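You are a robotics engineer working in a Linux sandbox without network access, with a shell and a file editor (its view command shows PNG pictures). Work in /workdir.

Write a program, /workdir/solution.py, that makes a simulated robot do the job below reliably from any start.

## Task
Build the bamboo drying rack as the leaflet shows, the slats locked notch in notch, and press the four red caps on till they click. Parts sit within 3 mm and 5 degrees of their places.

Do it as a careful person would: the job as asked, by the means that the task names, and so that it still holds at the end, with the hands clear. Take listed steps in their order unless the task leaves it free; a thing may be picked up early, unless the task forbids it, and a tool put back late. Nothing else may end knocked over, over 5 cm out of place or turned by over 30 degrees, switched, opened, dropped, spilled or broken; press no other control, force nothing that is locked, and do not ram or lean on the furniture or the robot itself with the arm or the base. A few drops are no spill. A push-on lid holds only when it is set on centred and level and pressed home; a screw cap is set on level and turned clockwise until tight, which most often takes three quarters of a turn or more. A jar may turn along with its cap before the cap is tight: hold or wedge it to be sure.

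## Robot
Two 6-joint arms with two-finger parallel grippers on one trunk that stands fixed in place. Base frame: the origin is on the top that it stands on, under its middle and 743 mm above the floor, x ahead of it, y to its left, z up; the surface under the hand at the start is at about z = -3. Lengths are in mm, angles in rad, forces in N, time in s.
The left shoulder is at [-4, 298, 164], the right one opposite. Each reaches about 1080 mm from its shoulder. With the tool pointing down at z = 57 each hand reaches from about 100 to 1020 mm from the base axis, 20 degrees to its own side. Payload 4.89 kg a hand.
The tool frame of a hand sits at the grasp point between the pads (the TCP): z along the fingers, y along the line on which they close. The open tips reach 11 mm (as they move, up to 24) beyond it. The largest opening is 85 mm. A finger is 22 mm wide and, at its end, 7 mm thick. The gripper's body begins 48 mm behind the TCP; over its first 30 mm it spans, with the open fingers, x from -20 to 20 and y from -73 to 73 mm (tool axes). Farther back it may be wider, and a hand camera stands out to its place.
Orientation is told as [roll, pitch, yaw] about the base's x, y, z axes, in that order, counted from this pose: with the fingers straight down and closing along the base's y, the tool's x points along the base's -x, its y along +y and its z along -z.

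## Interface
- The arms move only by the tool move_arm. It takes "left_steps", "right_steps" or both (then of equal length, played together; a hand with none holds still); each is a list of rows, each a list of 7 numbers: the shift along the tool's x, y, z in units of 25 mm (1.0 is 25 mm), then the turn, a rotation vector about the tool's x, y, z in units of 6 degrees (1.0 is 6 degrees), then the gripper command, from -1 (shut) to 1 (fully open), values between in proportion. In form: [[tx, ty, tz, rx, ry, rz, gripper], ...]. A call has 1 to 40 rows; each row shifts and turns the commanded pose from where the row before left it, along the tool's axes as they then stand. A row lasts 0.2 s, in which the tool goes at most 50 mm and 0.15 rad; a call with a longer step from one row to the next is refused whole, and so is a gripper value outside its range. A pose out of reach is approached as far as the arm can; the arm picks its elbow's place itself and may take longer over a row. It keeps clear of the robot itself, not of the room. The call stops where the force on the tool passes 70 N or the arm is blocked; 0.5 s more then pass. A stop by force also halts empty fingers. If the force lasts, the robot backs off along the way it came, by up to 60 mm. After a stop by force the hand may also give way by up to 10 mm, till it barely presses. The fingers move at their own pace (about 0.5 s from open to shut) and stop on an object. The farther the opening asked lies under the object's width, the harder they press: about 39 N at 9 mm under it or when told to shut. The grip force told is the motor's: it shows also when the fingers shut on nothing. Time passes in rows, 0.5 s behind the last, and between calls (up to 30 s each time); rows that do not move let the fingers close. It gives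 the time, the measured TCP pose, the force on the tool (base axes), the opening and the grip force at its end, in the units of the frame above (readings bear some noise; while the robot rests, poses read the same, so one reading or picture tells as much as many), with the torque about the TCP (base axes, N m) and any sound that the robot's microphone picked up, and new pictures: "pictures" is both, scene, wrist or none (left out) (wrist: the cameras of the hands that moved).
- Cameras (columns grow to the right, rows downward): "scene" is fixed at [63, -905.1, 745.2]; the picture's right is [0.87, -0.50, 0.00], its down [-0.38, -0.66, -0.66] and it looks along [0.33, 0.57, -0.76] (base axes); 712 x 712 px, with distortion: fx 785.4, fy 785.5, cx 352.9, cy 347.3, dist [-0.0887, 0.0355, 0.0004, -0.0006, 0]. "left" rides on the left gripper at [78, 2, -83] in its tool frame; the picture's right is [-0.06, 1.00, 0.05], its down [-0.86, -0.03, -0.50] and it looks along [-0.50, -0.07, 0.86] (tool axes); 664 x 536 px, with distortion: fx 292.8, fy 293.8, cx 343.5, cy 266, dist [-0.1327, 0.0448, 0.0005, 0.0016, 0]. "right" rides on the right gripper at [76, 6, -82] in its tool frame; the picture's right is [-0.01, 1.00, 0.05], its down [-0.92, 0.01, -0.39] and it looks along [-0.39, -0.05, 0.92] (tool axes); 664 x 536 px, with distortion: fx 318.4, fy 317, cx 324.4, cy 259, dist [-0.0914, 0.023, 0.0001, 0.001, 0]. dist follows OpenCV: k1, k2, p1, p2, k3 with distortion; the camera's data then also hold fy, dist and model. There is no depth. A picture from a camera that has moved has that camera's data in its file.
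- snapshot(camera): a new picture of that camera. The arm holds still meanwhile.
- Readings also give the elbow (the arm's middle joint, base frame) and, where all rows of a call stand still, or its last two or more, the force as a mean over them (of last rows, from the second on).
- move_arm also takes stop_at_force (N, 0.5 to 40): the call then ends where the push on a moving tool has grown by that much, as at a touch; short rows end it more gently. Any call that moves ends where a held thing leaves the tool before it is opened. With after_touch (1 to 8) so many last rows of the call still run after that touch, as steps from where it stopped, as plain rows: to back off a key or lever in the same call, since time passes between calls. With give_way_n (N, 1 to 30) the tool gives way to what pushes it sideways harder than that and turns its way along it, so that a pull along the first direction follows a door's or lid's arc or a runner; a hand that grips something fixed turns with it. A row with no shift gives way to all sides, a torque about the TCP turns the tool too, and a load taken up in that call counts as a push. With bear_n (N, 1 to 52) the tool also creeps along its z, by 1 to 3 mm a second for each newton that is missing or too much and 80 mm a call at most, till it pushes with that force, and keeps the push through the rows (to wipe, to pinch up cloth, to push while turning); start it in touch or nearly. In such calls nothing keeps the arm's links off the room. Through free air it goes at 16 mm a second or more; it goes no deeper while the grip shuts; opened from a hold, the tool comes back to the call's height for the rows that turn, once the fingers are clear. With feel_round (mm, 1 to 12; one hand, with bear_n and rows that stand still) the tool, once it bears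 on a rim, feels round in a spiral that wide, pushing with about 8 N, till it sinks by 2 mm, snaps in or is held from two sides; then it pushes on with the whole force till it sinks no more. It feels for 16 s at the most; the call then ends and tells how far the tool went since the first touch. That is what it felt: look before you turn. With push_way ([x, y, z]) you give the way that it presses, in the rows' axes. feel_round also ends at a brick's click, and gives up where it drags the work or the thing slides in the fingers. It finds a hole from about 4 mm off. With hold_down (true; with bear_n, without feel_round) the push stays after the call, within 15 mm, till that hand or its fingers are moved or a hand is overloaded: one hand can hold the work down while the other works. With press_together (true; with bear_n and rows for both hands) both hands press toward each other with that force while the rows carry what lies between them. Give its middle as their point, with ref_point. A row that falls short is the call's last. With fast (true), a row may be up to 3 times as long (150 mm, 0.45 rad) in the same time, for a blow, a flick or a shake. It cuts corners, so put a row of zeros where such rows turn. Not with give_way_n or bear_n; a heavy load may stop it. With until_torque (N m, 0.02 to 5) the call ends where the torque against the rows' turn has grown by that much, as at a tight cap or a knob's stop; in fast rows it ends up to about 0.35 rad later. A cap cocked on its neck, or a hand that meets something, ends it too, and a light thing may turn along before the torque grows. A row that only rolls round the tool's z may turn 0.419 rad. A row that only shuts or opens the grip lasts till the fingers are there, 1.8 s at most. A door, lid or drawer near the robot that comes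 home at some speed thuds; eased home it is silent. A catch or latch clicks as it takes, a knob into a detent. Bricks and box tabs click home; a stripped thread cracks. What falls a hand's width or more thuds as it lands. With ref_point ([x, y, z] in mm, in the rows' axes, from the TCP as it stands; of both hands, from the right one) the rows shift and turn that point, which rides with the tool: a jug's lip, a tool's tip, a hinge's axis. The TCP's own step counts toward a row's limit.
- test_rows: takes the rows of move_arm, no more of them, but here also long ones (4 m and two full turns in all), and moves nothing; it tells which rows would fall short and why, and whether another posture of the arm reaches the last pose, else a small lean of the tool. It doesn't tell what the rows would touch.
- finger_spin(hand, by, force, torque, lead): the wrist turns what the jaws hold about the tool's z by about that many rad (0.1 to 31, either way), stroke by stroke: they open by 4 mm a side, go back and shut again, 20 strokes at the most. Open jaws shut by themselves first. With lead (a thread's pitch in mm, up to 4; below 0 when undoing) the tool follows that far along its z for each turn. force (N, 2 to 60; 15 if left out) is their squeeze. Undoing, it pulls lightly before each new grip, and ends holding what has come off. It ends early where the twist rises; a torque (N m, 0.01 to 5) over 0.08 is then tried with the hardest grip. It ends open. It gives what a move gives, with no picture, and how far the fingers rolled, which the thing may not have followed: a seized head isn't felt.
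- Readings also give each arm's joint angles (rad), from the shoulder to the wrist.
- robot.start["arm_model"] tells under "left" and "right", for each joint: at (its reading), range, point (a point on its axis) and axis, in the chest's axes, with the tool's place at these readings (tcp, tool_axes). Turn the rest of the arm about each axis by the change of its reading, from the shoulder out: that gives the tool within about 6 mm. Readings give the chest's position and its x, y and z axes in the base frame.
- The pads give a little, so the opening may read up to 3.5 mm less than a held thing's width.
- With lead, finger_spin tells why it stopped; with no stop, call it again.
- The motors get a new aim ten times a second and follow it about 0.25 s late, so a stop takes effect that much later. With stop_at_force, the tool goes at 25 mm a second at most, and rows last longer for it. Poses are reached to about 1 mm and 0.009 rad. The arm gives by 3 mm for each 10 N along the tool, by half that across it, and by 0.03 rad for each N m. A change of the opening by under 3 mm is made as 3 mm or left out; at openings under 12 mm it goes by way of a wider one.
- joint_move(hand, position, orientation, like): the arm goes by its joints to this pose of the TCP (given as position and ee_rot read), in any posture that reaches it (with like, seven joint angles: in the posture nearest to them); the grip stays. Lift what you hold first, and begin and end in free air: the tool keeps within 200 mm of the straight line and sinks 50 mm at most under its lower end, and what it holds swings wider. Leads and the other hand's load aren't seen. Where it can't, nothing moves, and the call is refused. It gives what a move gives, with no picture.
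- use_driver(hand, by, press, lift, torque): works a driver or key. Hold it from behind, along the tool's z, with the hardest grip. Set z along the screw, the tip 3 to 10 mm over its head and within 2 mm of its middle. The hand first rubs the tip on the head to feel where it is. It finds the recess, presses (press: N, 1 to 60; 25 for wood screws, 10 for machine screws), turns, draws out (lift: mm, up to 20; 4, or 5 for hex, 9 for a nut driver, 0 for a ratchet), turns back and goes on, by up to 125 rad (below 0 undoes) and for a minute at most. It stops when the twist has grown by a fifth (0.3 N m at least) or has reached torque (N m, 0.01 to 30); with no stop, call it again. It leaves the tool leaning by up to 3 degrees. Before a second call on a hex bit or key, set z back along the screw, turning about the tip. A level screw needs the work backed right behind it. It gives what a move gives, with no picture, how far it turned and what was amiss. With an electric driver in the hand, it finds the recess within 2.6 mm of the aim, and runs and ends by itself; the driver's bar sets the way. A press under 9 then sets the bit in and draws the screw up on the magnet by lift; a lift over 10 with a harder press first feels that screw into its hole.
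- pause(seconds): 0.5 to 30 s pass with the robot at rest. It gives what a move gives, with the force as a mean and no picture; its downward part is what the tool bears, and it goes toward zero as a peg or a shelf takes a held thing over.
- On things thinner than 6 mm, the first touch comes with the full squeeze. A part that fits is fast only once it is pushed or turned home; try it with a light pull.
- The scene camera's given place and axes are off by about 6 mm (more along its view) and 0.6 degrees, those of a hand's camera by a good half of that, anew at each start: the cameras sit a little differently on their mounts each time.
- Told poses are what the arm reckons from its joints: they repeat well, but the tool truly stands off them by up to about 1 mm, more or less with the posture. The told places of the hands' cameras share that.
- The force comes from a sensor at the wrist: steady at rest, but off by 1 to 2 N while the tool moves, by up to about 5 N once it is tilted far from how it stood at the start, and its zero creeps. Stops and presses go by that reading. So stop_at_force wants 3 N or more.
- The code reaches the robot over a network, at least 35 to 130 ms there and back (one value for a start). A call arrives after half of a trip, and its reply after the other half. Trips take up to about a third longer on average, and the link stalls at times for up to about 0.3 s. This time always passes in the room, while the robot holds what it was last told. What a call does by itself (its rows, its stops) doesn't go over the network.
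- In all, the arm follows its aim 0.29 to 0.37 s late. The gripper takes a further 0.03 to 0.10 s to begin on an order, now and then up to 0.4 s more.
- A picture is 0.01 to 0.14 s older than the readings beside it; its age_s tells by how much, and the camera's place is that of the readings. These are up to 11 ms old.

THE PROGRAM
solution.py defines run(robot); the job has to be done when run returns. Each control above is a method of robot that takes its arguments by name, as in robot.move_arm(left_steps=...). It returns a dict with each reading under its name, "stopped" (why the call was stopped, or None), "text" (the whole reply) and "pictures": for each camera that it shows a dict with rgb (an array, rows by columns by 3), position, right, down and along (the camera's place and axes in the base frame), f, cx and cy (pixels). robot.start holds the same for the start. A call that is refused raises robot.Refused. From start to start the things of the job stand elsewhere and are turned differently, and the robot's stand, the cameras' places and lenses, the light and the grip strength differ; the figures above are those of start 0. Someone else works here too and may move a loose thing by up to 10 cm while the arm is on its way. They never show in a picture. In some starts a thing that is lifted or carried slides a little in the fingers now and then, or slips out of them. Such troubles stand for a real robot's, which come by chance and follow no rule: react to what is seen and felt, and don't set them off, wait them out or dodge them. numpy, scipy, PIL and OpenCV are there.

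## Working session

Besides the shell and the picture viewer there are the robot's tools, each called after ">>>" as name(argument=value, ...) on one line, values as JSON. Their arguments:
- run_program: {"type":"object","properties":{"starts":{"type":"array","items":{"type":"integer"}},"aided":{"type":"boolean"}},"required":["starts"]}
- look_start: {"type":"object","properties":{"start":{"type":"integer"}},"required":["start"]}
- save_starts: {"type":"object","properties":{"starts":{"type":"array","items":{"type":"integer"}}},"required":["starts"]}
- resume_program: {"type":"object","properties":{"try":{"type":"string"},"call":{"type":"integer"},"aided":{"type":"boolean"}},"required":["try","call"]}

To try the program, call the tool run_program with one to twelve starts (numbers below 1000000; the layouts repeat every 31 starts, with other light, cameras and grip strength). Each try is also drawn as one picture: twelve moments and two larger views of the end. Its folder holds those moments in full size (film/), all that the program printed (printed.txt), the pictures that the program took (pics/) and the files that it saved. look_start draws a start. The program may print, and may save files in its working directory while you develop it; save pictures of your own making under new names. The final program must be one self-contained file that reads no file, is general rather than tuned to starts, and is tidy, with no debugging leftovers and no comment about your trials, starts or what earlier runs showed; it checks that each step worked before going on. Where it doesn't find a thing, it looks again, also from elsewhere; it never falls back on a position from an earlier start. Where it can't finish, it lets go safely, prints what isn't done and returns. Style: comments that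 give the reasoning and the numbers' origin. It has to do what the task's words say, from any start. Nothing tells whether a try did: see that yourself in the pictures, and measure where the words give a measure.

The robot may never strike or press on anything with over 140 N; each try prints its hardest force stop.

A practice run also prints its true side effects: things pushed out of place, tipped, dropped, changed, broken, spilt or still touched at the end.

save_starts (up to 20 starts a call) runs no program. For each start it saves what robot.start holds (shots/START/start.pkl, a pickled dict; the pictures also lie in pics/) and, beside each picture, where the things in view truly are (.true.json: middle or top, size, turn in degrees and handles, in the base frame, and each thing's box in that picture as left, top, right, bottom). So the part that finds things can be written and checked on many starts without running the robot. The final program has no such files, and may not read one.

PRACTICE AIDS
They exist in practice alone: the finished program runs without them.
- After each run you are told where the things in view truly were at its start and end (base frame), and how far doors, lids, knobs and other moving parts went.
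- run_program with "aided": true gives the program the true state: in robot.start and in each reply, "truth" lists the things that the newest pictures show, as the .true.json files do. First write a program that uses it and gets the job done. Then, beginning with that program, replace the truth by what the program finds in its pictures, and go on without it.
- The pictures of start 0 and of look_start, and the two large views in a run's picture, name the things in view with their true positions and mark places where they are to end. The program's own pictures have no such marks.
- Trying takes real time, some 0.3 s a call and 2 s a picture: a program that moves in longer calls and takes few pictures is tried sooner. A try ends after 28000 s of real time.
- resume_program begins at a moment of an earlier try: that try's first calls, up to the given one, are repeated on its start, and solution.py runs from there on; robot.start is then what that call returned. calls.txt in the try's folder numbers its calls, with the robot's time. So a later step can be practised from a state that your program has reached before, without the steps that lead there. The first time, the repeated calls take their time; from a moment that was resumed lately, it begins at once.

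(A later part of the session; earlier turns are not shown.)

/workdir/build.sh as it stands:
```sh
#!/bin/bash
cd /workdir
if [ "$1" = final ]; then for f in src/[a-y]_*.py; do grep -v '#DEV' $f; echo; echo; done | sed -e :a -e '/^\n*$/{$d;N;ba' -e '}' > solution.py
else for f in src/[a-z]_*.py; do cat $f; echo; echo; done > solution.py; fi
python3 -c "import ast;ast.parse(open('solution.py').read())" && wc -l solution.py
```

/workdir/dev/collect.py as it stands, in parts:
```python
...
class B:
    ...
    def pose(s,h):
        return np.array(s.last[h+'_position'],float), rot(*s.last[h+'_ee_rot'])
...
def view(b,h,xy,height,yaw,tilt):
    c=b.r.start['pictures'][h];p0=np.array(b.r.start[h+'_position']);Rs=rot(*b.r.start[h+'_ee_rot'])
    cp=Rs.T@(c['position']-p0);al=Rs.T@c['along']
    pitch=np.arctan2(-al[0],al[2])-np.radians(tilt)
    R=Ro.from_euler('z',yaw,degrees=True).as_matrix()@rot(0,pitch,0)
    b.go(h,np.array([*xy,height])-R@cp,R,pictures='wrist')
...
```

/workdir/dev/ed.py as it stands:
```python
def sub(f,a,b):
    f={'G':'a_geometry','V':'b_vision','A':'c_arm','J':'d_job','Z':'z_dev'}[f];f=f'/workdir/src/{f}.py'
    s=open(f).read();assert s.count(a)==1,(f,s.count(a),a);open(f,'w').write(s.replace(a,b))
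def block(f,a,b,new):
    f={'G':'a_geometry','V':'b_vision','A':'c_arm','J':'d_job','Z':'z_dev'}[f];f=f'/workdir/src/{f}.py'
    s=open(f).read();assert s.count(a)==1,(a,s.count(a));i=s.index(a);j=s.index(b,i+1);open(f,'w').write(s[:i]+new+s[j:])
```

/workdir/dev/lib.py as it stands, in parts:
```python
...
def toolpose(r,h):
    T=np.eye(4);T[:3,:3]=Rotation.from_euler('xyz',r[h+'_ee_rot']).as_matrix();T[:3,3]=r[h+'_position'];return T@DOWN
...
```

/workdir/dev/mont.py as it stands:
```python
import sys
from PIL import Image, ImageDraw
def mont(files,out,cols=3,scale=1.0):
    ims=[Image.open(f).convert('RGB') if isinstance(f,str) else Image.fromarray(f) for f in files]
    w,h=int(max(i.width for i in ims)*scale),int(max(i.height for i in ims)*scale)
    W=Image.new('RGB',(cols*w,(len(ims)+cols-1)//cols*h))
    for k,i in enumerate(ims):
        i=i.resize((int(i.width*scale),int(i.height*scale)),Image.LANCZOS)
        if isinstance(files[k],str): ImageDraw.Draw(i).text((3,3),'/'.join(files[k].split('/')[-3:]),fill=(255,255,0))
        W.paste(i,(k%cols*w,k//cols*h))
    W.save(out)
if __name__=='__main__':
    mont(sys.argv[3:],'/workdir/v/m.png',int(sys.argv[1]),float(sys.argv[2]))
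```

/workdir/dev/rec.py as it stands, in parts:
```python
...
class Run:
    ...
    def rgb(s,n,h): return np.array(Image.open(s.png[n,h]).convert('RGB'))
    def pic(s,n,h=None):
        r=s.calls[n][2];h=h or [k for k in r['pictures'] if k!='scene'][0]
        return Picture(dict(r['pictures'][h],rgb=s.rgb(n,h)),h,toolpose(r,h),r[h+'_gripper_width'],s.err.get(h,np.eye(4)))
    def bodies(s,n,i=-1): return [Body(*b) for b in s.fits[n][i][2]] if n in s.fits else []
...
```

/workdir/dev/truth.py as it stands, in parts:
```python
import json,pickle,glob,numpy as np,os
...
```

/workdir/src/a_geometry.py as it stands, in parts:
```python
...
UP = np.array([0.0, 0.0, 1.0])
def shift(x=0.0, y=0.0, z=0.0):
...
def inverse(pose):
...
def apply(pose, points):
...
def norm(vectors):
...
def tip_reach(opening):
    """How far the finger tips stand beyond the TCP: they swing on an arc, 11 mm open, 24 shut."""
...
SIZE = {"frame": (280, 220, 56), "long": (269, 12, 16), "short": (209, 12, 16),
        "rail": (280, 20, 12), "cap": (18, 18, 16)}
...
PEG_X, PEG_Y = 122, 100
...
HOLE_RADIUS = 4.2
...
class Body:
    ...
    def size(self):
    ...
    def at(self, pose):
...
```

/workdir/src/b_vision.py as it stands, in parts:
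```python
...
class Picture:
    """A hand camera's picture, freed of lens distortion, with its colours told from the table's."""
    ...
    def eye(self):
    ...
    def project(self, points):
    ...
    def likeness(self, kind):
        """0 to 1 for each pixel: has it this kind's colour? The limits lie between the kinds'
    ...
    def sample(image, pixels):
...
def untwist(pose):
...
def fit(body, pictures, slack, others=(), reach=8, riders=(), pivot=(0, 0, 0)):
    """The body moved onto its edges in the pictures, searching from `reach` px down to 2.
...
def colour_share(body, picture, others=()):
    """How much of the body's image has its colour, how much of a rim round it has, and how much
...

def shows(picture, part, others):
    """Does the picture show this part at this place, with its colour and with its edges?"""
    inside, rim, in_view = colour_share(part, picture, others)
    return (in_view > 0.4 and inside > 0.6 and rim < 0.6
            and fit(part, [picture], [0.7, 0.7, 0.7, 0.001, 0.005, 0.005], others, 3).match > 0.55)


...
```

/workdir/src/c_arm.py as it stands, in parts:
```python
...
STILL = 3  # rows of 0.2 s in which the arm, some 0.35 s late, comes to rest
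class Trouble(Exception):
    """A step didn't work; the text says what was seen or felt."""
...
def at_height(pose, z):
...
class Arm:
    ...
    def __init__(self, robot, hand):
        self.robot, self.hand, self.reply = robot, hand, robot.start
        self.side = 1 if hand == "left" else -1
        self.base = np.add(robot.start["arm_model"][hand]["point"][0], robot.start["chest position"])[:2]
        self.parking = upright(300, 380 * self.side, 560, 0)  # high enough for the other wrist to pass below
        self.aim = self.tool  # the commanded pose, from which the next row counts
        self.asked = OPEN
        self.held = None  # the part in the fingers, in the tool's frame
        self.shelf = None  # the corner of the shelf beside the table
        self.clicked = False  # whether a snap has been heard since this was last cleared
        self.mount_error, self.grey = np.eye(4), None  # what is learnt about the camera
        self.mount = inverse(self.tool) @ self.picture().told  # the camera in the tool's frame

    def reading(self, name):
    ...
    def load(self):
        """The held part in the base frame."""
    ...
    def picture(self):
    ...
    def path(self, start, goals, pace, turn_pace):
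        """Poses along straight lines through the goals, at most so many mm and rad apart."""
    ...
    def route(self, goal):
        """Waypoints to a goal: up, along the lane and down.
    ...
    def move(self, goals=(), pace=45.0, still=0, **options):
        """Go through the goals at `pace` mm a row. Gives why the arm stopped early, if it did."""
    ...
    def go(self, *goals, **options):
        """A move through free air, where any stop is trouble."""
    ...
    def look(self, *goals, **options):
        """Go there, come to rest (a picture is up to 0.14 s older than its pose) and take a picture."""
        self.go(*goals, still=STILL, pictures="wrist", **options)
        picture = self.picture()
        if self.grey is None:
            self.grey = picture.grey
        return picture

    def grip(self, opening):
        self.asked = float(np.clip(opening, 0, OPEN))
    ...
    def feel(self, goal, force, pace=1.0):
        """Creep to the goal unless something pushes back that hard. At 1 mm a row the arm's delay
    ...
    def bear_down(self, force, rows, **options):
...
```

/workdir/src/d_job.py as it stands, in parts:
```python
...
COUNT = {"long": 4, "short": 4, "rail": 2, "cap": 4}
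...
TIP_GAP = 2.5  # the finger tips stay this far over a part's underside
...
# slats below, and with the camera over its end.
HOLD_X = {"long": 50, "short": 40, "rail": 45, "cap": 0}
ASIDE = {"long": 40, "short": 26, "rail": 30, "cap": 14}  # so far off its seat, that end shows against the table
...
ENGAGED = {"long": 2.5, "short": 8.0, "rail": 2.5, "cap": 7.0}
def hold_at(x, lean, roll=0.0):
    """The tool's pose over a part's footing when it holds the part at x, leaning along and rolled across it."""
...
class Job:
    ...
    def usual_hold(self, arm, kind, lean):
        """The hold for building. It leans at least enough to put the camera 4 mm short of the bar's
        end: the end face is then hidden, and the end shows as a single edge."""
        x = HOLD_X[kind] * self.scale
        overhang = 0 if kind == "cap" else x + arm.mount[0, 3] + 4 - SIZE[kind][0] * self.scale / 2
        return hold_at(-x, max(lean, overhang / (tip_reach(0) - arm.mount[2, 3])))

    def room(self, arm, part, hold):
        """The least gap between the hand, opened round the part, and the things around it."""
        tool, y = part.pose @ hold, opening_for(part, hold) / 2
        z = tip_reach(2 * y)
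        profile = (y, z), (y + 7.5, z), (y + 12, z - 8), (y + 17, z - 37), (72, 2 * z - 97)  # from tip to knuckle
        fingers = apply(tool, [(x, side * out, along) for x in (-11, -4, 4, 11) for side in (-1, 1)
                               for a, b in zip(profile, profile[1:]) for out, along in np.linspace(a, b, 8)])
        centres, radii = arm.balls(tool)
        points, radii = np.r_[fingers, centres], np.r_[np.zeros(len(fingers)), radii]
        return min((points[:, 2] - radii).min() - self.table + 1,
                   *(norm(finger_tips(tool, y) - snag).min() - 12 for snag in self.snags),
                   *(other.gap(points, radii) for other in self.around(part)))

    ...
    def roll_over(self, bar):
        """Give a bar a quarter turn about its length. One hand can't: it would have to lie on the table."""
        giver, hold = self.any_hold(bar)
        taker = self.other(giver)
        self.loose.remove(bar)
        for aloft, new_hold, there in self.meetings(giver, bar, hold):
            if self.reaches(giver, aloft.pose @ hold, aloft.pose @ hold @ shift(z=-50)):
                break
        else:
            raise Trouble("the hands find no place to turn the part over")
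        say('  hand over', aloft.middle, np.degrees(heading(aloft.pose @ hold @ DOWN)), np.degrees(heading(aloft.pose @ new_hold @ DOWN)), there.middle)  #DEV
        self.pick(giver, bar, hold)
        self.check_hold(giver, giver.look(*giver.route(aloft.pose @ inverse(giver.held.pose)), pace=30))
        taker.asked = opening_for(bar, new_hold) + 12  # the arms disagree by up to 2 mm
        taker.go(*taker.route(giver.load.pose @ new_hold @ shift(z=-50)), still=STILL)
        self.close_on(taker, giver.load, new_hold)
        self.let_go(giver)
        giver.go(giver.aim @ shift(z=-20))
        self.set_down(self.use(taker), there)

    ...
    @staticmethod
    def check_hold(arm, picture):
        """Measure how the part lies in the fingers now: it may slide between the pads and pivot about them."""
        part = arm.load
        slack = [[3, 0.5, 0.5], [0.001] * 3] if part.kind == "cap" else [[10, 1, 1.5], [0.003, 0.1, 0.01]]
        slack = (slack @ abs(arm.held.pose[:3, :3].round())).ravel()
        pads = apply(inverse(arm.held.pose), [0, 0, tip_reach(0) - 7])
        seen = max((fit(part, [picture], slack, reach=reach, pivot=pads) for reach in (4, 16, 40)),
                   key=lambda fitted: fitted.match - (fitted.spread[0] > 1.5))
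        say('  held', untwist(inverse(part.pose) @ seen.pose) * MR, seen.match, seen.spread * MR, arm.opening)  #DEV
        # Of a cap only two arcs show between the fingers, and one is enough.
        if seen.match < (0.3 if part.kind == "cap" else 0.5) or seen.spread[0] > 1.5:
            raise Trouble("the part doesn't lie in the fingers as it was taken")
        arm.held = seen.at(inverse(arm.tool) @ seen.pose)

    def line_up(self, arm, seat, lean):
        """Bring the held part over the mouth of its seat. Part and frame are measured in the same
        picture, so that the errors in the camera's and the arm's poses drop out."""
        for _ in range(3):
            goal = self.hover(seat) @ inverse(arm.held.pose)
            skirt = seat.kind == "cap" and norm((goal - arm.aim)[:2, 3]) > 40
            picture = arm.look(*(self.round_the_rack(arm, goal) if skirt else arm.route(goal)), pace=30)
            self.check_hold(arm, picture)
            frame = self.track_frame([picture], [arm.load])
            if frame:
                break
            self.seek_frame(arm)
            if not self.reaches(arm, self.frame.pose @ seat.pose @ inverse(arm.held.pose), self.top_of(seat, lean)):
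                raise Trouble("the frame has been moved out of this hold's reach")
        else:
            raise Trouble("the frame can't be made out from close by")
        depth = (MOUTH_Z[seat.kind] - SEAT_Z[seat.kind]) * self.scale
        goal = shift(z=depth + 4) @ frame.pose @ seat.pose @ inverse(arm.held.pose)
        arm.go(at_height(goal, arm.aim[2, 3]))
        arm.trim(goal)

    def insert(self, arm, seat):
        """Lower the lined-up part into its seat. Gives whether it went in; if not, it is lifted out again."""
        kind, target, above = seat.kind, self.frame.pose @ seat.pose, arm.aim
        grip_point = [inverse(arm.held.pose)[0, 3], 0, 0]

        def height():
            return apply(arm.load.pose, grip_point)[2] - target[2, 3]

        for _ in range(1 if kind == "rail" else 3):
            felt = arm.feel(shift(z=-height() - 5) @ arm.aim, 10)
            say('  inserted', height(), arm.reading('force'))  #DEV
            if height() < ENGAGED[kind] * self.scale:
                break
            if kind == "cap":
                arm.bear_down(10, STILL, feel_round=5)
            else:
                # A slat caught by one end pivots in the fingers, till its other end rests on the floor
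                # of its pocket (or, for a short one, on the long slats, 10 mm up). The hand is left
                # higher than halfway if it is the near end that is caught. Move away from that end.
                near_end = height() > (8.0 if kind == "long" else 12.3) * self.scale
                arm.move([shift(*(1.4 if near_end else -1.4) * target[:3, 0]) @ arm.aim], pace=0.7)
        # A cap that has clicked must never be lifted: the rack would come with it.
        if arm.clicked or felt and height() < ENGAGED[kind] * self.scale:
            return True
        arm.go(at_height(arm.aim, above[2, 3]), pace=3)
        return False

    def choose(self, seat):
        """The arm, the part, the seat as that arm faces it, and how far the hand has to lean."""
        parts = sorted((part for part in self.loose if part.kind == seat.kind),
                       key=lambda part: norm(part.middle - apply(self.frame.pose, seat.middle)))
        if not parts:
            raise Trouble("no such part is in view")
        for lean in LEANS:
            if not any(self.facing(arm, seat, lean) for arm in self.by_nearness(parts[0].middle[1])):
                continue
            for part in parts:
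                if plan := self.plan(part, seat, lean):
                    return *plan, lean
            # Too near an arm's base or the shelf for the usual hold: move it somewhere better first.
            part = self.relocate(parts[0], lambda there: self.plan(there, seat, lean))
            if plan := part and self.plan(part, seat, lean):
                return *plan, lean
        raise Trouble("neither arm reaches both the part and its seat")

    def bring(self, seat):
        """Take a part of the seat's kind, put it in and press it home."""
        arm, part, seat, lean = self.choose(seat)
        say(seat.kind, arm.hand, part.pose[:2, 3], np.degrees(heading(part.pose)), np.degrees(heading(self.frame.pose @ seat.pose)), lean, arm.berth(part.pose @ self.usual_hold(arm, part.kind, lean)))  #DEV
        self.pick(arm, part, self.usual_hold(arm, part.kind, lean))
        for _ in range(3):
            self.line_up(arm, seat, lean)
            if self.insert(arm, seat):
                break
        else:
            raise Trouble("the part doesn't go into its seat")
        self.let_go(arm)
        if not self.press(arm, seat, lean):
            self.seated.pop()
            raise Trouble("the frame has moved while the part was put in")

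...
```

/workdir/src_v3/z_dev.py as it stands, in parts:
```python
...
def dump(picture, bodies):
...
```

View /workdir/v/m.png

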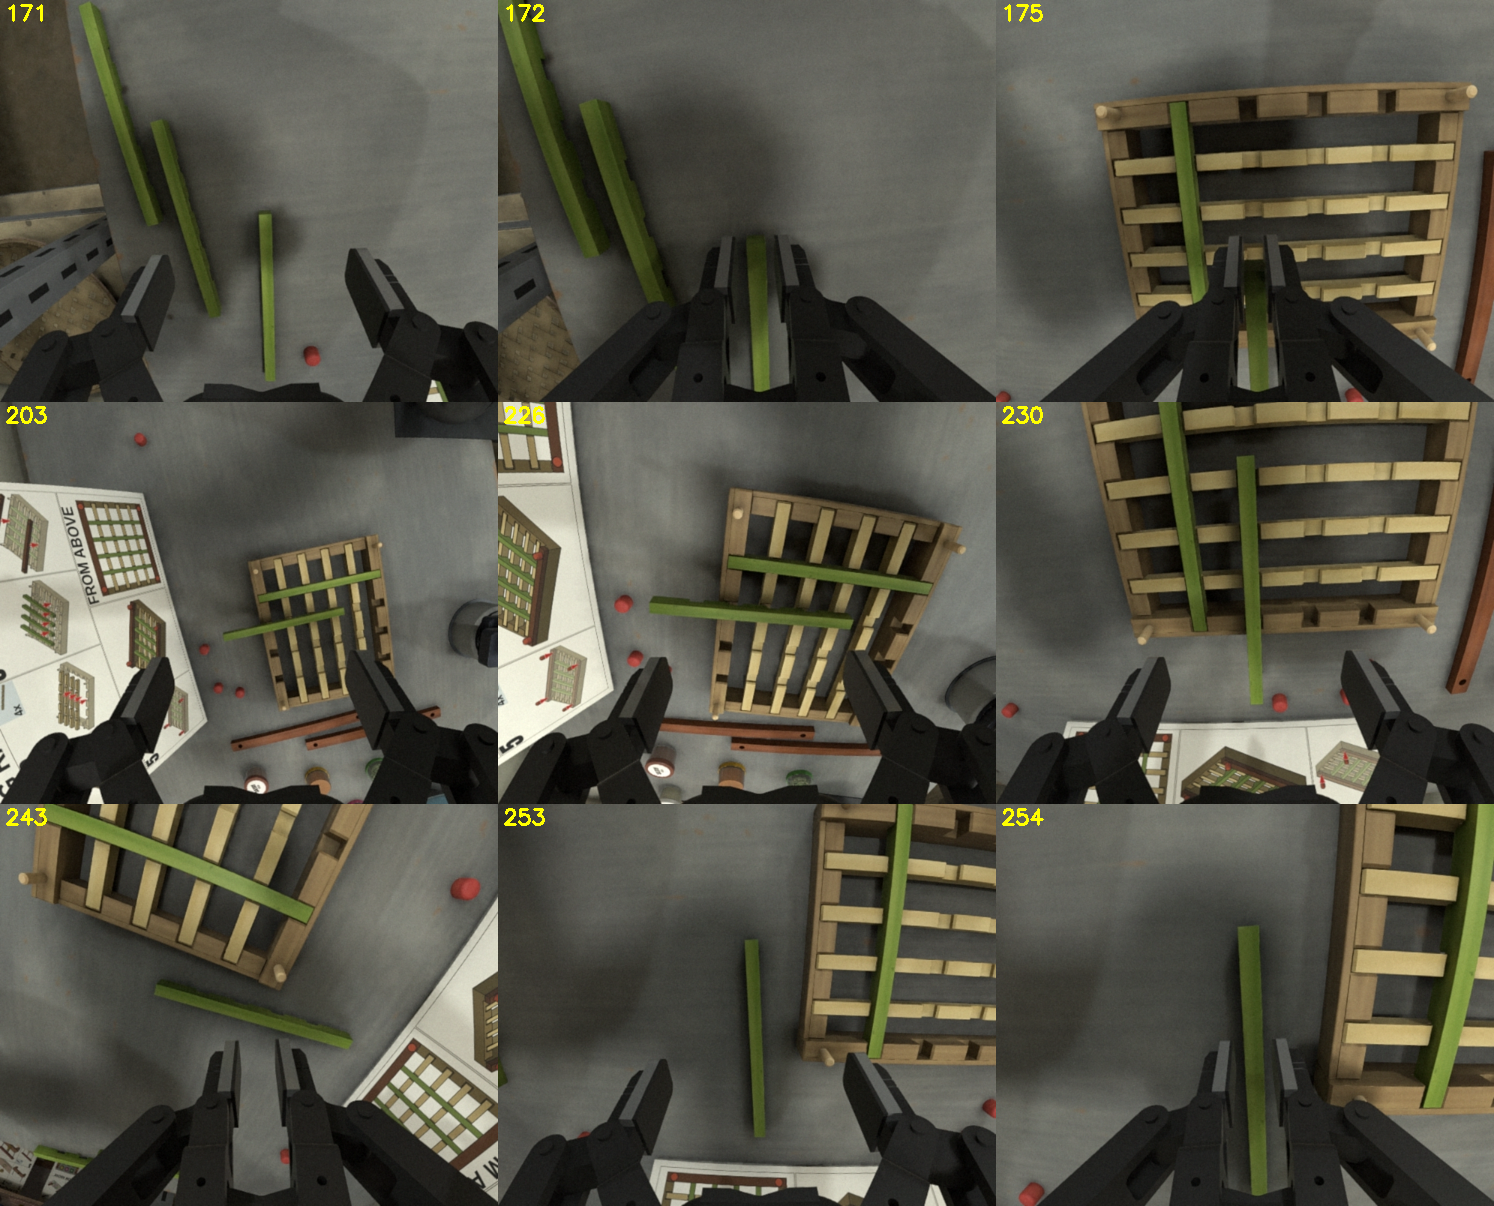

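```bash
cd /workdir && cat dev/rec.py | head -50; python3 - <<'E'
import cv2,numpy as np,glob,os
fs=sorted(glob.glob('runs/024_start1019/pics/*t.png'))
print(' '.join(os.path.basename(f)[:5].replace('_','') for f in fs[:60]))
E
```

```text
from lib import *
from PIL import Image
class Run:
    def __init__(s,d):
        if not d.startswith('/'): d=sorted(glob.glob('/workdir/runs/'+(d if '_' in d else '*_start'+d)))[-1]
        s.d=d;s.calls={};s.fits={};f=open(d+'/rec.pkl','rb')
        while True:
            try:x=pickle.load(f)
            except Exception:break
            if x[0]=='call':s.calls[x[1]]=x[2:]
            else:s.fits.setdefault(x[1],[]).append(x[2:])
        s.err={};s.png={}
        for h in('left','right','scene'):
            F=sorted(glob.glob(d+f'/pics/*_{h}.png'),key=lambda f:int(f.split('/')[-1].split('_')[0]))
            s.png.update(zip([(n,h) for n,c in s.calls.items() if h in c[2].get('pictures',{})],F))
        for n,v in s.fits.items():
            h,pose,_=v[0]
            if h not in s.err and s.calls[n][2].get('pictures'): s.err[h]=inverse(s.pic(n).told)@pose
    def rgb(s,n,h): return np.array(Image.open(s.png[n,h]).convert('RGB'))
    def pic(s,n,h=None):
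        r=s.calls[n][2];h=h or [k for k in r['pictures'] if k!='scene'][0]
        return Picture(dict(r['pictures'][h],rgb=s.rgb(n,h)),h,toolpose(r,h),r[h+'_gripper_width'],s.err.get(h,np.eye(4)))
    def bodies(s,n,i=-1): return [Body(*b) for b in s.fits[n][i][2]] if n in s.fits else []
    def im(s,n,z=1.):
        B=s.bodies(n);im=draw(s.pic(n),B,2,B,mask=False);cv2.putText(im,str(n),(20,70),0,2,(255,255,255),4);return im
if __name__=='__main__':
    R=Run(sys.argv[1]);N=[int(a) for a in sys.argv[2:]];c=1 if len(N)==1 else 2 if len(N) in(2,4) else 3
    show([R.im(n) for n in N],c,{1:.7,2:.55,3:.4}[c])
000l 000r 005l 008l 012r 014r 017r 019r 021r 024r 026r 028r 032r 035r 036r 039r 043l 045l 048l 060r 061r 062r 066r 080l 082l 086r 089r 091r 093r 095r 097r 100r 102r 107r 108r 112r 129r 133r 135r 138r 150r 154r 155r 158r 171l 173l 176r 178r 181r 183r 185r 187r 189r 191r 195r 197r 200r 212r 216r 218r
```

```bash
cd /workdir && cat dev/lib.py | head -12; cat > dev/endcol.py <<'E'
from rec import *
out=[]
for d in sorted(glob.glob('/workdir/runs/02[0-3]_*')):
    R=Run(d); grey={}
    for n,c in R.calls.items():
        for h in c[2].get('pictures',{}):
            if n and h!='scene' and h not in grey: grey[h]=R.pic(n,h).grey
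    for l in open(d+'/say.txt'):
        if '  held' not in l: continue
        n=int(l.split()[0][1:])
        if n not in R.fits: print(d[-12:],l[:90]); continue
        r=R.calls[n][2]; h=[k for k in r['pictures']][0]
        p=Picture(dict(r['pictures'][h],rgb=R.rgb(n,h)),h,toolpose(r,h),r[h+'_gripper_width'],R.err[h],grey[h])
        b=R.bodies(n,0)[1]
        L,W,H=b.size
        end=min(b.ends,key=lambda e:norm(e-p.eye)); tip=np.linspace(end,b.middle,25)[1:7]+H/2*UP
        px=p.project(tip)[None]
        out.append((b.kind,d[-12:],n,colour_share(b,p)[0],p.sample(p.likeness(b.kind),px).mean(),p.sample(p.clear,px).mean(),float(l.split(']')[1].split()[0]),float(l.split('[')[2].split()[0]),float(l.split('[')[1].split()[0])))
pickle.dump(out,open('/tmp/endcol.pkl','wb'))
for k in COUNT:
    a=np.array([o[3:] for o in out if o[0]==k]); print(k,len(a)); print(np.round(np.percentile(a,[0,2,10,50,100],axis=0).T,2))
    print([(o[1],o[2],round(float(o[3]),2),round(float(o[4]),2)) for o in sorted((o for o in out if o[0]==k),key=lambda o:o[3])[:3]])
E
cd dev && python3 endcol.py; cd ..; python3 - <<'E'
import cv2,numpy as np,glob
ns=[61,62,66,133,154,158]
im=[cv2.resize(cv2.imread(glob.glob(f'runs/024_start1019/pics/{n:03d}_*t.png')[0]),(398,322)) for n in ns]
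for i,n in zip(im,ns): cv2.putText(i,str(n),(5,20),0,0.7,(0,255,255),2)
cv2.imwrite('v/m.png',np.vstack([np.hstack(im[i:i+3]) for i in(0,3)]))
E
```

```text
import glob,pickle,sys,time
sys.path.insert(0,'/workdir/dev')
for f in sorted(glob.glob('/workdir/src/[a-z]_*.py')): exec(compile(open(f).read(),f,'exec'))
import truth as TR
from mont import mont
np.set_printoptions(precision=2,suppress=True,linewidth=200)
def toolpose(r,h):
    T=np.eye(4);T[:3,:3]=Rotation.from_euler('xyz',r[h+'_ee_rot']).as_matrix();T[:3,3]=r[h+'_position'];return T@DOWN
def loadpics(d):
    return [Picture(c,h,toolpose(r,h),r[h+'_gripper_width'],np.eye(4)) for r in pickle.load(open(d+'/log.pkl','rb'))[1:] if 't' in r for h,c in r.get('pictures',{}).items() if h!='scene']
def draw(p,bodies,z=2,others=(),crop=None,mask=True):
    im=(255*(p.rgb/255)**0.8)
020_start175 #186   held [-2.1 0.4 -0.1 -0.1 7.1 -3.7] 0.83 [8.4 0.2 1.3 3.0 43.6 4.3] 11.50

020_start183 #131   held [0.2 2.0 -0.0 -0.0 0.2 10.4] 0.84 [0.1 0.2 0.2 3.0 2.7 7.7] 17.20

023_start317 #372   held [0.5 -0.0 0.0 -0.0 -0.0 -0.0] 0.15 [0.6 0.5 0.5 1.0 1.0 1.0] 14.80

long 98
[[ 0.95  0.97  0.98  0.99  1.  ]
 [ 1.    1.    1.    1.    1.  ]
 [ 1.    1.    1.    1.    1.  ]
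 [ 0.77  0.83  0.96  1.    1.  ]
 [ 0.1   0.1   0.1   0.1   0.2 ]
 [-1.1  -0.71 -0.4  -0.    0.8 ]]
[('020_start183', 51, 0.95, 1.0), ('020_start183', 163, 0.96, 1.0), ('022_start202', 84, 0.97, 1.0)]
short 97
[[ 0.87  0.87  0.95  0.97  0.99]
 [ 0.83  0.89  0.99  1.    1.  ]
 [ 1.    1.    1.    1.    1.  ]
 [ 0.85  0.85  0.92  1.    1.  ]
 [ 0.1   0.1   0.1   0.2   0.3 ]
 [-1.   -0.82 -0.5  -0.1   0.8 ]]
[('023_start313', 135, 0.87, 1.0), ('023_start313', 155, 0.87, 1.0), ('023_start313', 187, 0.87, 0.96)]
rail 48
[[ 0.82  0.82  0.87  0.95  0.97]
 [ 0.67  0.71  0.77  0.83  0.91]
 [ 1.    1.    1.    1.    1.  ]
 [ 0.77  0.81  0.84  0.88  0.96]
 [ 0.1   0.1   0.1   0.1   0.2 ]
 [-1.1  -0.91 -0.43 -0.1   0.3 ]]
[('022_start209', 276, 0.82, 0.79), ('020_start181', 282, 0.82, 0.71), ('020_start181', 304, 0.83, 0.67)]
cap 100
[[ 0.81  0.85  0.9   0.95  0.99]
 [ 1.    1.    1.    1.    1.  ]
 [ 1.    1.    1.    1.    1.  ]
 [ 0.52  0.59  1.    1.    1.  ]
 [ 0.3   0.3   0.3   0.3   0.4 ]
 [-4.1  -1.   -0.41  0.1   1.7 ]]
[('022_start197', 332, 0.81, 1.0), ('020_start168', 303, 0.81, 1.0), ('023_start316', 331, 0.85, 1.0)]
```

View /workdir/v/m.png

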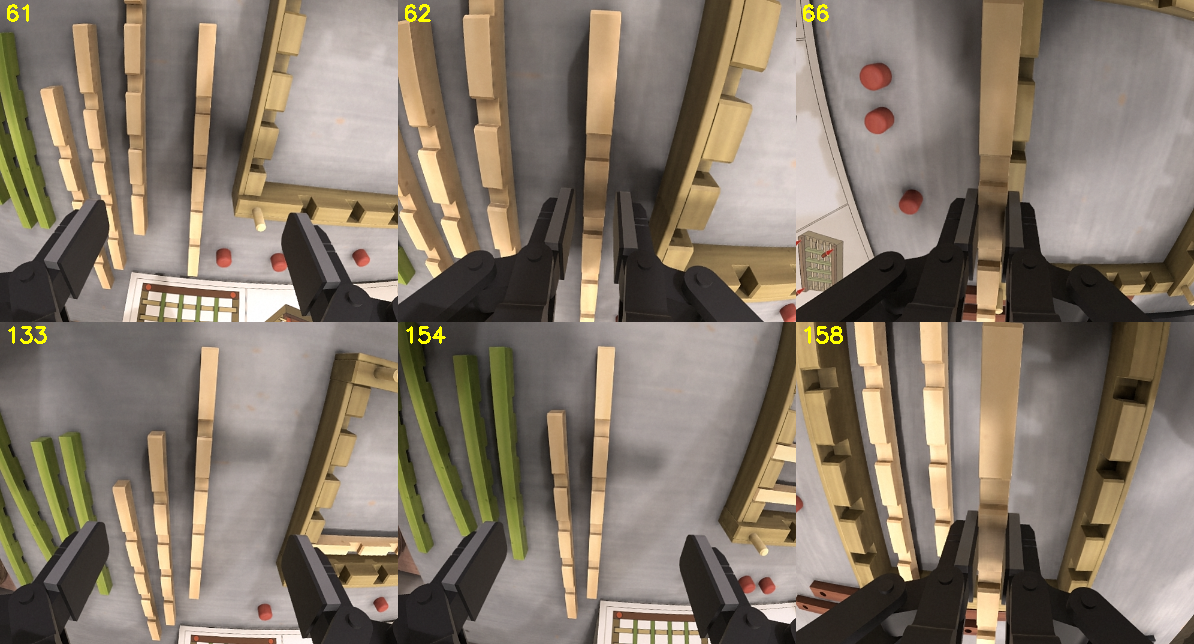

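```bash
cd /workdir && cat > dev/camstat.py <<'E'
from lib import *
import os
rows={}
def add(s,r):
    for h in('left','right'):
        c=r['pictures'][h]; T=np.eye(4); T[:3]=np.c_[c['right'],c['down'],c['along'],c['position']]; M=inverse(toolpose(r,h))@T
        K=np.array([[c['f'],0,c['cx']],[0,c.get('fy',c['f']),c['cy']],[0,0,1]])
        u=cv2.undistortPoints(np.array([[[c['cx'],0.]]]),K,np.array(c['dist'],float))[0,0]
        ray=M[:3,:3]@[*u,1]; z=tip_reach(0)+TIP_GAP-16.5
        pin=M[:3,:3]@[0,-c['cy']/c['f'],1]
        rows[s,h]=[*M[:3,3],np.degrees(np.arctan2(-M[0,2],M[2,2])),c['f'],c['cy'],M[0,3]+ray[0]/ray[2]*(z-M[2,3]),M[0,3]+pin[0]/pin[2]*(z-M[2,3])]
for f in glob.glob('/workdir/shots/*/start.pkl'): add(int(f.split('/')[-2]),pickle.load(open(f,'rb')))
for f in glob.glob('/workdir/runs/*/rec.pkl'):
    try: add(int(f.split('/')[-2].split('start')[1]),pickle.load(open(f,'rb'))[4])
    except Exception as e: pass
a=np.array(list(rows.values())); print(len(a),'x y z tilt f cy reach pinhole'); print(np.percentile(a,[0,2,10,50,90,100],axis=0))
print([(k,round(float(v[6]))) for k,v in sorted(rows.items(),key=lambda e:e[1][6])[:14]])
E
cd dev && python3 camstat.py; ls ../shots | wc -l
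```

```text
152 x y z tilt f cy reach pinhole
[[ 72.7   -5.9  -85.9   20.58 280.7  251.9   87.2   84.25]
 [ 73.9   -5.56 -85.61  20.88 283.3  254.01  91.44  87.87]
 [ 75.01  -4.57 -84.6   21.88 294.64 258.46  94.86  90.7 ]
 [ 79.35   0.55 -81.79  26.   330.75 267.9  104.63 101.15]
 [ 83.8    5.69 -79.26  29.69 368.19 277.3  115.56 110.73]
 [ 86.4    7.06 -78.1   30.49 403.   284.1  124.01 119.57]]
[((30, 'right'), 87), ((18, 'left'), 90), ((175, 'right'), 90), ((198, 'right'), 91), ((16, 'right'), 92), ((15, 'right'), 92), ((181, 'left'), 92), ((23, 'right'), 93), ((10, 'left'), 93), ((10, 'right'), 93), ((26, 'right'), 93), ((207, 'right'), 94), ((46, 'right'), 94), ((11, 'right'), 94)]
32
```

>>> save_starts(starts=[1019,400,401,402,403,404,405,406,407,408,409,410,411,412,413,414,415,416,417,418])

```text
shots/1019: start.pkl, pics/000_scene.true.json, pics/000_right.true.json, pics/000_left.true.json
shots/400: start.pkl, pics/000_scene.true.json, pics/000_right.true.json, pics/000_left.true.json
shots/401: start.pkl, pics/000_scene.true.json, pics/000_right.true.json, pics/000_left.true.json
shots/402: start.pkl, pics/000_scene.true.json, pics/000_right.true.json, pics/000_left.true.json
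shots/403: start.pkl, pics/000_scene.true.json, pics/000_right.true.json, pics/000_left.true.json
shots/404: start.pkl, pics/000_scene.true.json, pics/000_right.true.json, pics/000_left.true.json
shots/405: start.pkl, pics/000_scene.true.json, pics/000_right.true.json, pics/000_left.true.json
shots/406: start.pkl, pics/000_scene.true.json, pics/000_right.true.json, pics/000_left.true.json
shots/407: start.pkl, pics/000_scene.true.json, pics/000_right.true.json, pics/000_left.true.json
shots/408: start.pkl, pics/000_scene.true.json, pics/000_right.true.json, pics/000_left.true.json
shots/409: start.pkl, pics/000_scene.true.json, pics/000_right.true.json, pics/000_left.true.json
shots/410: start.pkl, pics/000_scene.true.json, pics/000_right.true.json, pics/000_left.true.json
shots/411: start.pkl, pics/000_scene.true.json, pics/000_right.true.json, pics/000_left.true.json
shots/412: start.pkl, pics/000_scene.true.json, pics/000_right.true.json, pics/000_left.true.json
shots/413: start.pkl, pics/000_scene.true.json, pics/000_right.true.json, pics/000_left.true.json
shots/414: start.pkl, pics/000_scene.true.json, pics/000_right.true.json, pics/000_left.true.json
shots/415: start.pkl, pics/000_scene.true.json, pics/000_right.true.json, pics/000_left.true.json
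shots/416: start.pkl, pics/000_scene.true.json, pics/000_right.true.json, pics/000_left.true.json
shots/417: start.pkl, pics/000_scene.true.json, pics/000_right.true.json, pics/000_left.true.json
shots/418: start.pkl, pics/000_scene.true.json, pics/000_right.true.json, pics/000_left.true.json
```

```bash
cd /workdir/dev && cat >> camstat.py <<'E'
for k in [(1019,'right'),(30,'right'),(402,'right'),(61,'right')]: print(k,np.array(rows.get(k,[])))
E
python3 camstat.py | tail -5
```

```text
[((30, 'right'), 87), ((403, 'right'), 89), ((18, 'left'), 90), ((175, 'right'), 90), ((1019, 'right'), 91), ((198, 'right'), 91), ((16, 'right'), 92), ((15, 'right'), 92), ((181, 'left'), 92), ((23, 'right'), 93), ((10, 'left'), 93), ((10, 'right'), 93), ((406, 'right'), 93), ((26, 'right'), 93)]
(1019, 'right') [ 76.4    1.5  -78.2   26.12 384.   253.3   90.67  87.66]
(30, 'right') [ 75.    -2.   -82.    28.42 372.   251.9   87.2   84.25]
(402, 'right') [ 81.04  -5.1  -79.06  30.01 285.5  268.7  105.09 102.05]
(61, 'right') [ 74.9   -4.7  -80.9   24.03 333.1  265.7  103.69  98.44]
```

```bash
cd /workdir && grep -h -B1 -A4 "hand over" runs/*/say.txt | grep -E "any hold|held|TROUBLE" | cut -c1-150; echo; grep -h "inspected" runs/02*/say.txt | sed 's/.*inspected [0-9]* \([a-z]*\) .*-> \[[^]]*\] \([0-9]\).*/\1 \2/' | sort | uniq -c
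```

```text
#203   any hold right short 2 [373.9 -237.5 6.7] [0.0 0.0 26.3] [0.0 0.0] berth 131.51 room 4.53
#288   held [-0.1 -0.0 1.6 0.0 10.4 -0.3] 0.92 [0.3 0.1 0.5 3.0 6.8 1.0] 11.50
#290 TROUBLE the fingers met something beside the part
#147   any hold right long 3 [346.1 -535.4 2.8] [-61.9 0.0 28.3] [-14.0 0.0] berth 134.76 room 4.33
#156   held [0.0 0.7 -0.7 0.0 7.0 16.3] 0.71 [0.1 0.3 0.1 3.0 2.7 6.3] 15.20
#319   any hold right short 1 [321.4 -474.0 -0.4] [2.9 4.1 30.6] [-7.0 -9.9] berth 22.59 room 4.49
#329   held [-0.1 -0.3 -0.1 0.1 10.8 3.3] 0.82 [0.2 0.2 0.1 3.0 1.6 4.1] 17.50
#399   any hold right long 2 [579.0 -635.2 1.8] [2.9 8.1 32.9] [-7.0 -19.8] berth 32.97 room -0.64
#404 TROUBLE the part isn't where it was
#112   any hold right long 1 [331.9 -289.6 1.0] [-133.4 0.0 26.3] [0.0 0.0] berth 134.76 room 4.40
#131   held [0.2 2.0 -0.0 -0.0 0.2 10.4] 0.84 [0.1 0.2 0.2 3.0 2.7 7.7] 17.20

      5 cap 0
     20 cap 1
      3 cap 2
      4 cap 3
      6 long 0
      1 long 1
      2 rail 0
     21 short 0
```

```bash
cd /workdir && python3 - <<'E'
import sys; sys.path.insert(0,'dev')
from ed import *
sub('V','''def shows(picture, part, others):
''','''def ends_there(part, picture):
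    """Is a fitted part's place along its length certain? An edge across it has to fix that place, and
    the last 8 mm before it have to show the part's colour, or else the edge is one in the background."""
    end = min(part.ends, key=lambda point: norm(point - picture.eye))
    spine = picture.project(np.linspace(end, part.middle, int(part.size[0] / 2)))[None, 2:]  # 1 mm apart
    colour = picture.sample(picture.likeness(part.kind), spine)[picture.sample(picture.clear, spine) > 0.99]
    return part.spread[0] < 1.5 and colour[:6].sum() > 3


def shows(picture, part, others):
''')
block('J','''    def check_hold(arm, picture):
''','''    def line_up(''','''    def check_hold(arm, picture, lengthwise=True):
        """Measure how the part lies in the fingers now: it may slide between the pads and pivot about them.
        Its place along its length is needed for building, but not for passing it on."""
        part = arm.load
        slack = [[3, 0.5, 0.5], [0.001] * 3] if part.kind == "cap" else [[10, 1, 1.5], [0.003, 0.1, 0.01]]
        slack = (slack @ abs(arm.held.pose[:3, :3].round())).ravel()
        pads = apply(inverse(arm.held.pose), [0, 0, tip_reach(0) - 7])
        fits = [fit(part, [picture], slack, reach=reach, pivot=pads) for reach in (4, 16, 40)]
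        # Of a cap only two arcs show between the fingers, and one is enough.
        fits = [seen for seen in fits if seen.match > (0.3 if part.kind == "cap" else 0.5)
                and (not lengthwise or ends_there(seen, picture))]
        if not fits:
            raise Trouble("the part doesn't lie in the fingers as it was taken")
        seen = max(fits, key=lambda fitted: fitted.match)
        say('  held', untwist(inverse(part.pose) @ seen.pose) * MR, seen.match, seen.spread * MR, arm.opening, len(fits))  #DEV
        arm.held = seen.at(inverse(arm.tool) @ seen.pose)

''')
sub('J','''        self.check_hold(giver, giver.look(*giver.route(aloft.pose @ inverse(giver.held.pose)), pace=30))
''','''        picture = giver.look(*giver.route(aloft.pose @ inverse(giver.held.pose)), pace=30)
        self.check_hold(giver, picture, lengthwise=False)
''')
block('J','''        """The hold for building. It leans''','''    def room(''','''        """The hold for building. It keeps a slat's end, or a rail's hole, 6 mm inside the camera's view.
        It leans at least enough to put the camera 4 mm short of the bar's end: the end face is then
        hidden, and the end shows as a single edge."""
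        if kind == "cap":
            return hold_at(0, lean)
        end = SIZE[kind][0] / 2 * self.scale
        mark = (PEG_X + HOLE_RADIUS) * self.scale if kind == "rail" else end
        x = max(HOLD_X[kind] * self.scale, mark + 6 - arm.foresight)
        overhang = x + arm.mount[0, 3] + 4 - end
        return hold_at(-x, max(lean, overhang / (tip_reach(0) - arm.mount[2, 3])))

''')
sub('J','''HOLD_X = {"long": 50, "short": 40, "rail": 45, "cap": 0}''','''HOLD_X = {"long": 50, "short": 40, "rail": 45}''')
sub('A','''        self.mount = inverse(self.tool) @ self.picture().told  # the camera in the tool's frame
''','''        picture = self.picture()
        self.mount = inverse(self.tool) @ picture.told  # the camera in the tool's frame
        # How far from the fingers the picture's edge cuts the top of a held bar, 10 mm beyond the TCP.
        edge = self.mount[:3, :3] @ [0, (picture.BORDER - picture.centre[1]) / picture.focal[1], 1]
        self.foresight = self.mount[0, 3] + (10 - self.mount[2, 3]) * edge[0] / edge[2]
''')
E
./build.sh; cat > dev/endchk.py <<'E'
from rec import *
import json
bad=0;tot=0;caught={}
for d in sorted(glob.glob('/workdir/runs/02[0-3]_*')+glob.glob('/workdir/runs/01[89]_*')):
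    R=Run(d); grey={}
    for n,c in R.calls.items():
        for h in c[2].get('pictures',{}):
            if n and h!='scene' and h not in grey: grey[h]=R.pic(n,h).grey
    for l in open(d+'/say.txt'):
        if '  held' not in l: continue
        n=int(l.split()[0][1:])
        if n not in R.fits: continue
        r=R.calls[n][2]; h=[k for k in r['pictures']][0]
        p=Picture(dict(r['pictures'][h],rgb=R.rgb(n,h)),h,toolpose(r,h),r[h+'_gripper_width'],R.err[h],grey[h])
        b=R.bodies(n,0)[1]; b.spread=np.zeros(6); tot+=1
        if not ends_there(b,p): print('false alarm',d[-13:],n,b.kind)
print(tot,'holds checked')
# the slid slat
d='/workdir/runs/024_start1021/pics/'
print(os.listdir(d)[:3] if 0 else json.load(open(d+'175_right.json')).keys() if glob.glob(d+'175*.json') else 'no json')
E
cd dev && python3 endchk.py
```

```text
1791 solution.py
405 holds checked
dict_keys(['position', 'right', 'down', 'along', 'f', 'cx', 'cy', 'fy', 'dist', 'model', 'age_s'])
```

```bash
cd /workdir && python3 - <<'E'
import sys; sys.path.insert(0,'dev')
from ed import *
block('J','''    def insert(self, arm, seat):
''','''    def choose(''','''    def height(self, arm, seat):
        """How far the held part stands over its seat, measured where the fingers hold it."""
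        return apply(arm.load.pose, [inverse(arm.held.pose)[0, 3], 0, 0])[2] - (self.frame.pose @ seat.pose)[2, 3]

    def lay_in(self, arm, seat):
        """Lower the lined-up bar into its seat by feel. Gives whether it went in."""
        along = (self.frame.pose @ seat.pose)[:3, 0]
        for attempt in range(1 if seat.kind == "rail" else 3):
            if attempt:
                # A slat caught by one end pivots in the fingers, till its other end rests on the floor
                # of its pocket (or, for a short one, on the long slats, 10 mm up). The hand is left
                # higher than halfway if it is the near end that is caught. Move away from that end.
                near_end = self.height(arm, seat) > (8.0 if seat.kind == "long" else 12.3) * self.scale
                arm.move([shift(*(1.4 if near_end else -1.4) * along) @ arm.aim], pace=0.7)
            felt = arm.feel(shift(z=-self.height(arm, seat) - 5) @ arm.aim, 10)
            say('  inserted', self.height(arm, seat), arm.reading('force'))  #DEV
            if self.height(arm, seat) < ENGAGED[seat.kind] * self.scale:
                return bool(felt)
        return False

    def push_on(self, arm, seat):
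        """Feel the lined-up cap onto its peg and push it down. Gives whether it went on."""
        for attempt in range(4):
            if attempt:
                arm.bear_down(10, STILL, feel_round=5)
            arm.feel(shift(z=min(0, 4 - self.height(arm, seat))) @ arm.aim, 10)
            say('  inserted', self.height(arm, seat), arm.reading('force'))  #DEV
            if arm.clicked or self.height(arm, seat) < ENGAGED["cap"] * self.scale:
                # The last 4 mm get a steady push, which keeps the cap on the rail while it clicks:
                # after a stop by force the hand would give way and draw it up again.
                arm.bear_down(15, 6)
                say('  pushed', self.height(arm, seat), arm.reading('force'))  #DEV
                # A cap that has clicked must never be lifted: the rack would come with it.
                return arm.clicked or self.height(arm, seat) > -5
        return False

''')
sub('J','''            if self.insert(arm, seat):
                break
''','''            above = arm.aim[2, 3]
            if (self.push_on if seat.kind == "cap" else self.lay_in)(arm, seat):
                break
            arm.go(at_height(arm.aim, above), pace=3)
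''')
E
./build.sh final; python3 dev/lint.py; ./build.sh
```

```text
1720 solution.py
undefined set()
leftover 733     """A step didn't work; the text says what was seen or felt."""
leftover 1713     """Build the rack. In any case end with both hands empty and parked, and say what isn't done."""
no docstring: ['__init__', '__init__', '__init__', '__init__']
1802 solution.py
```

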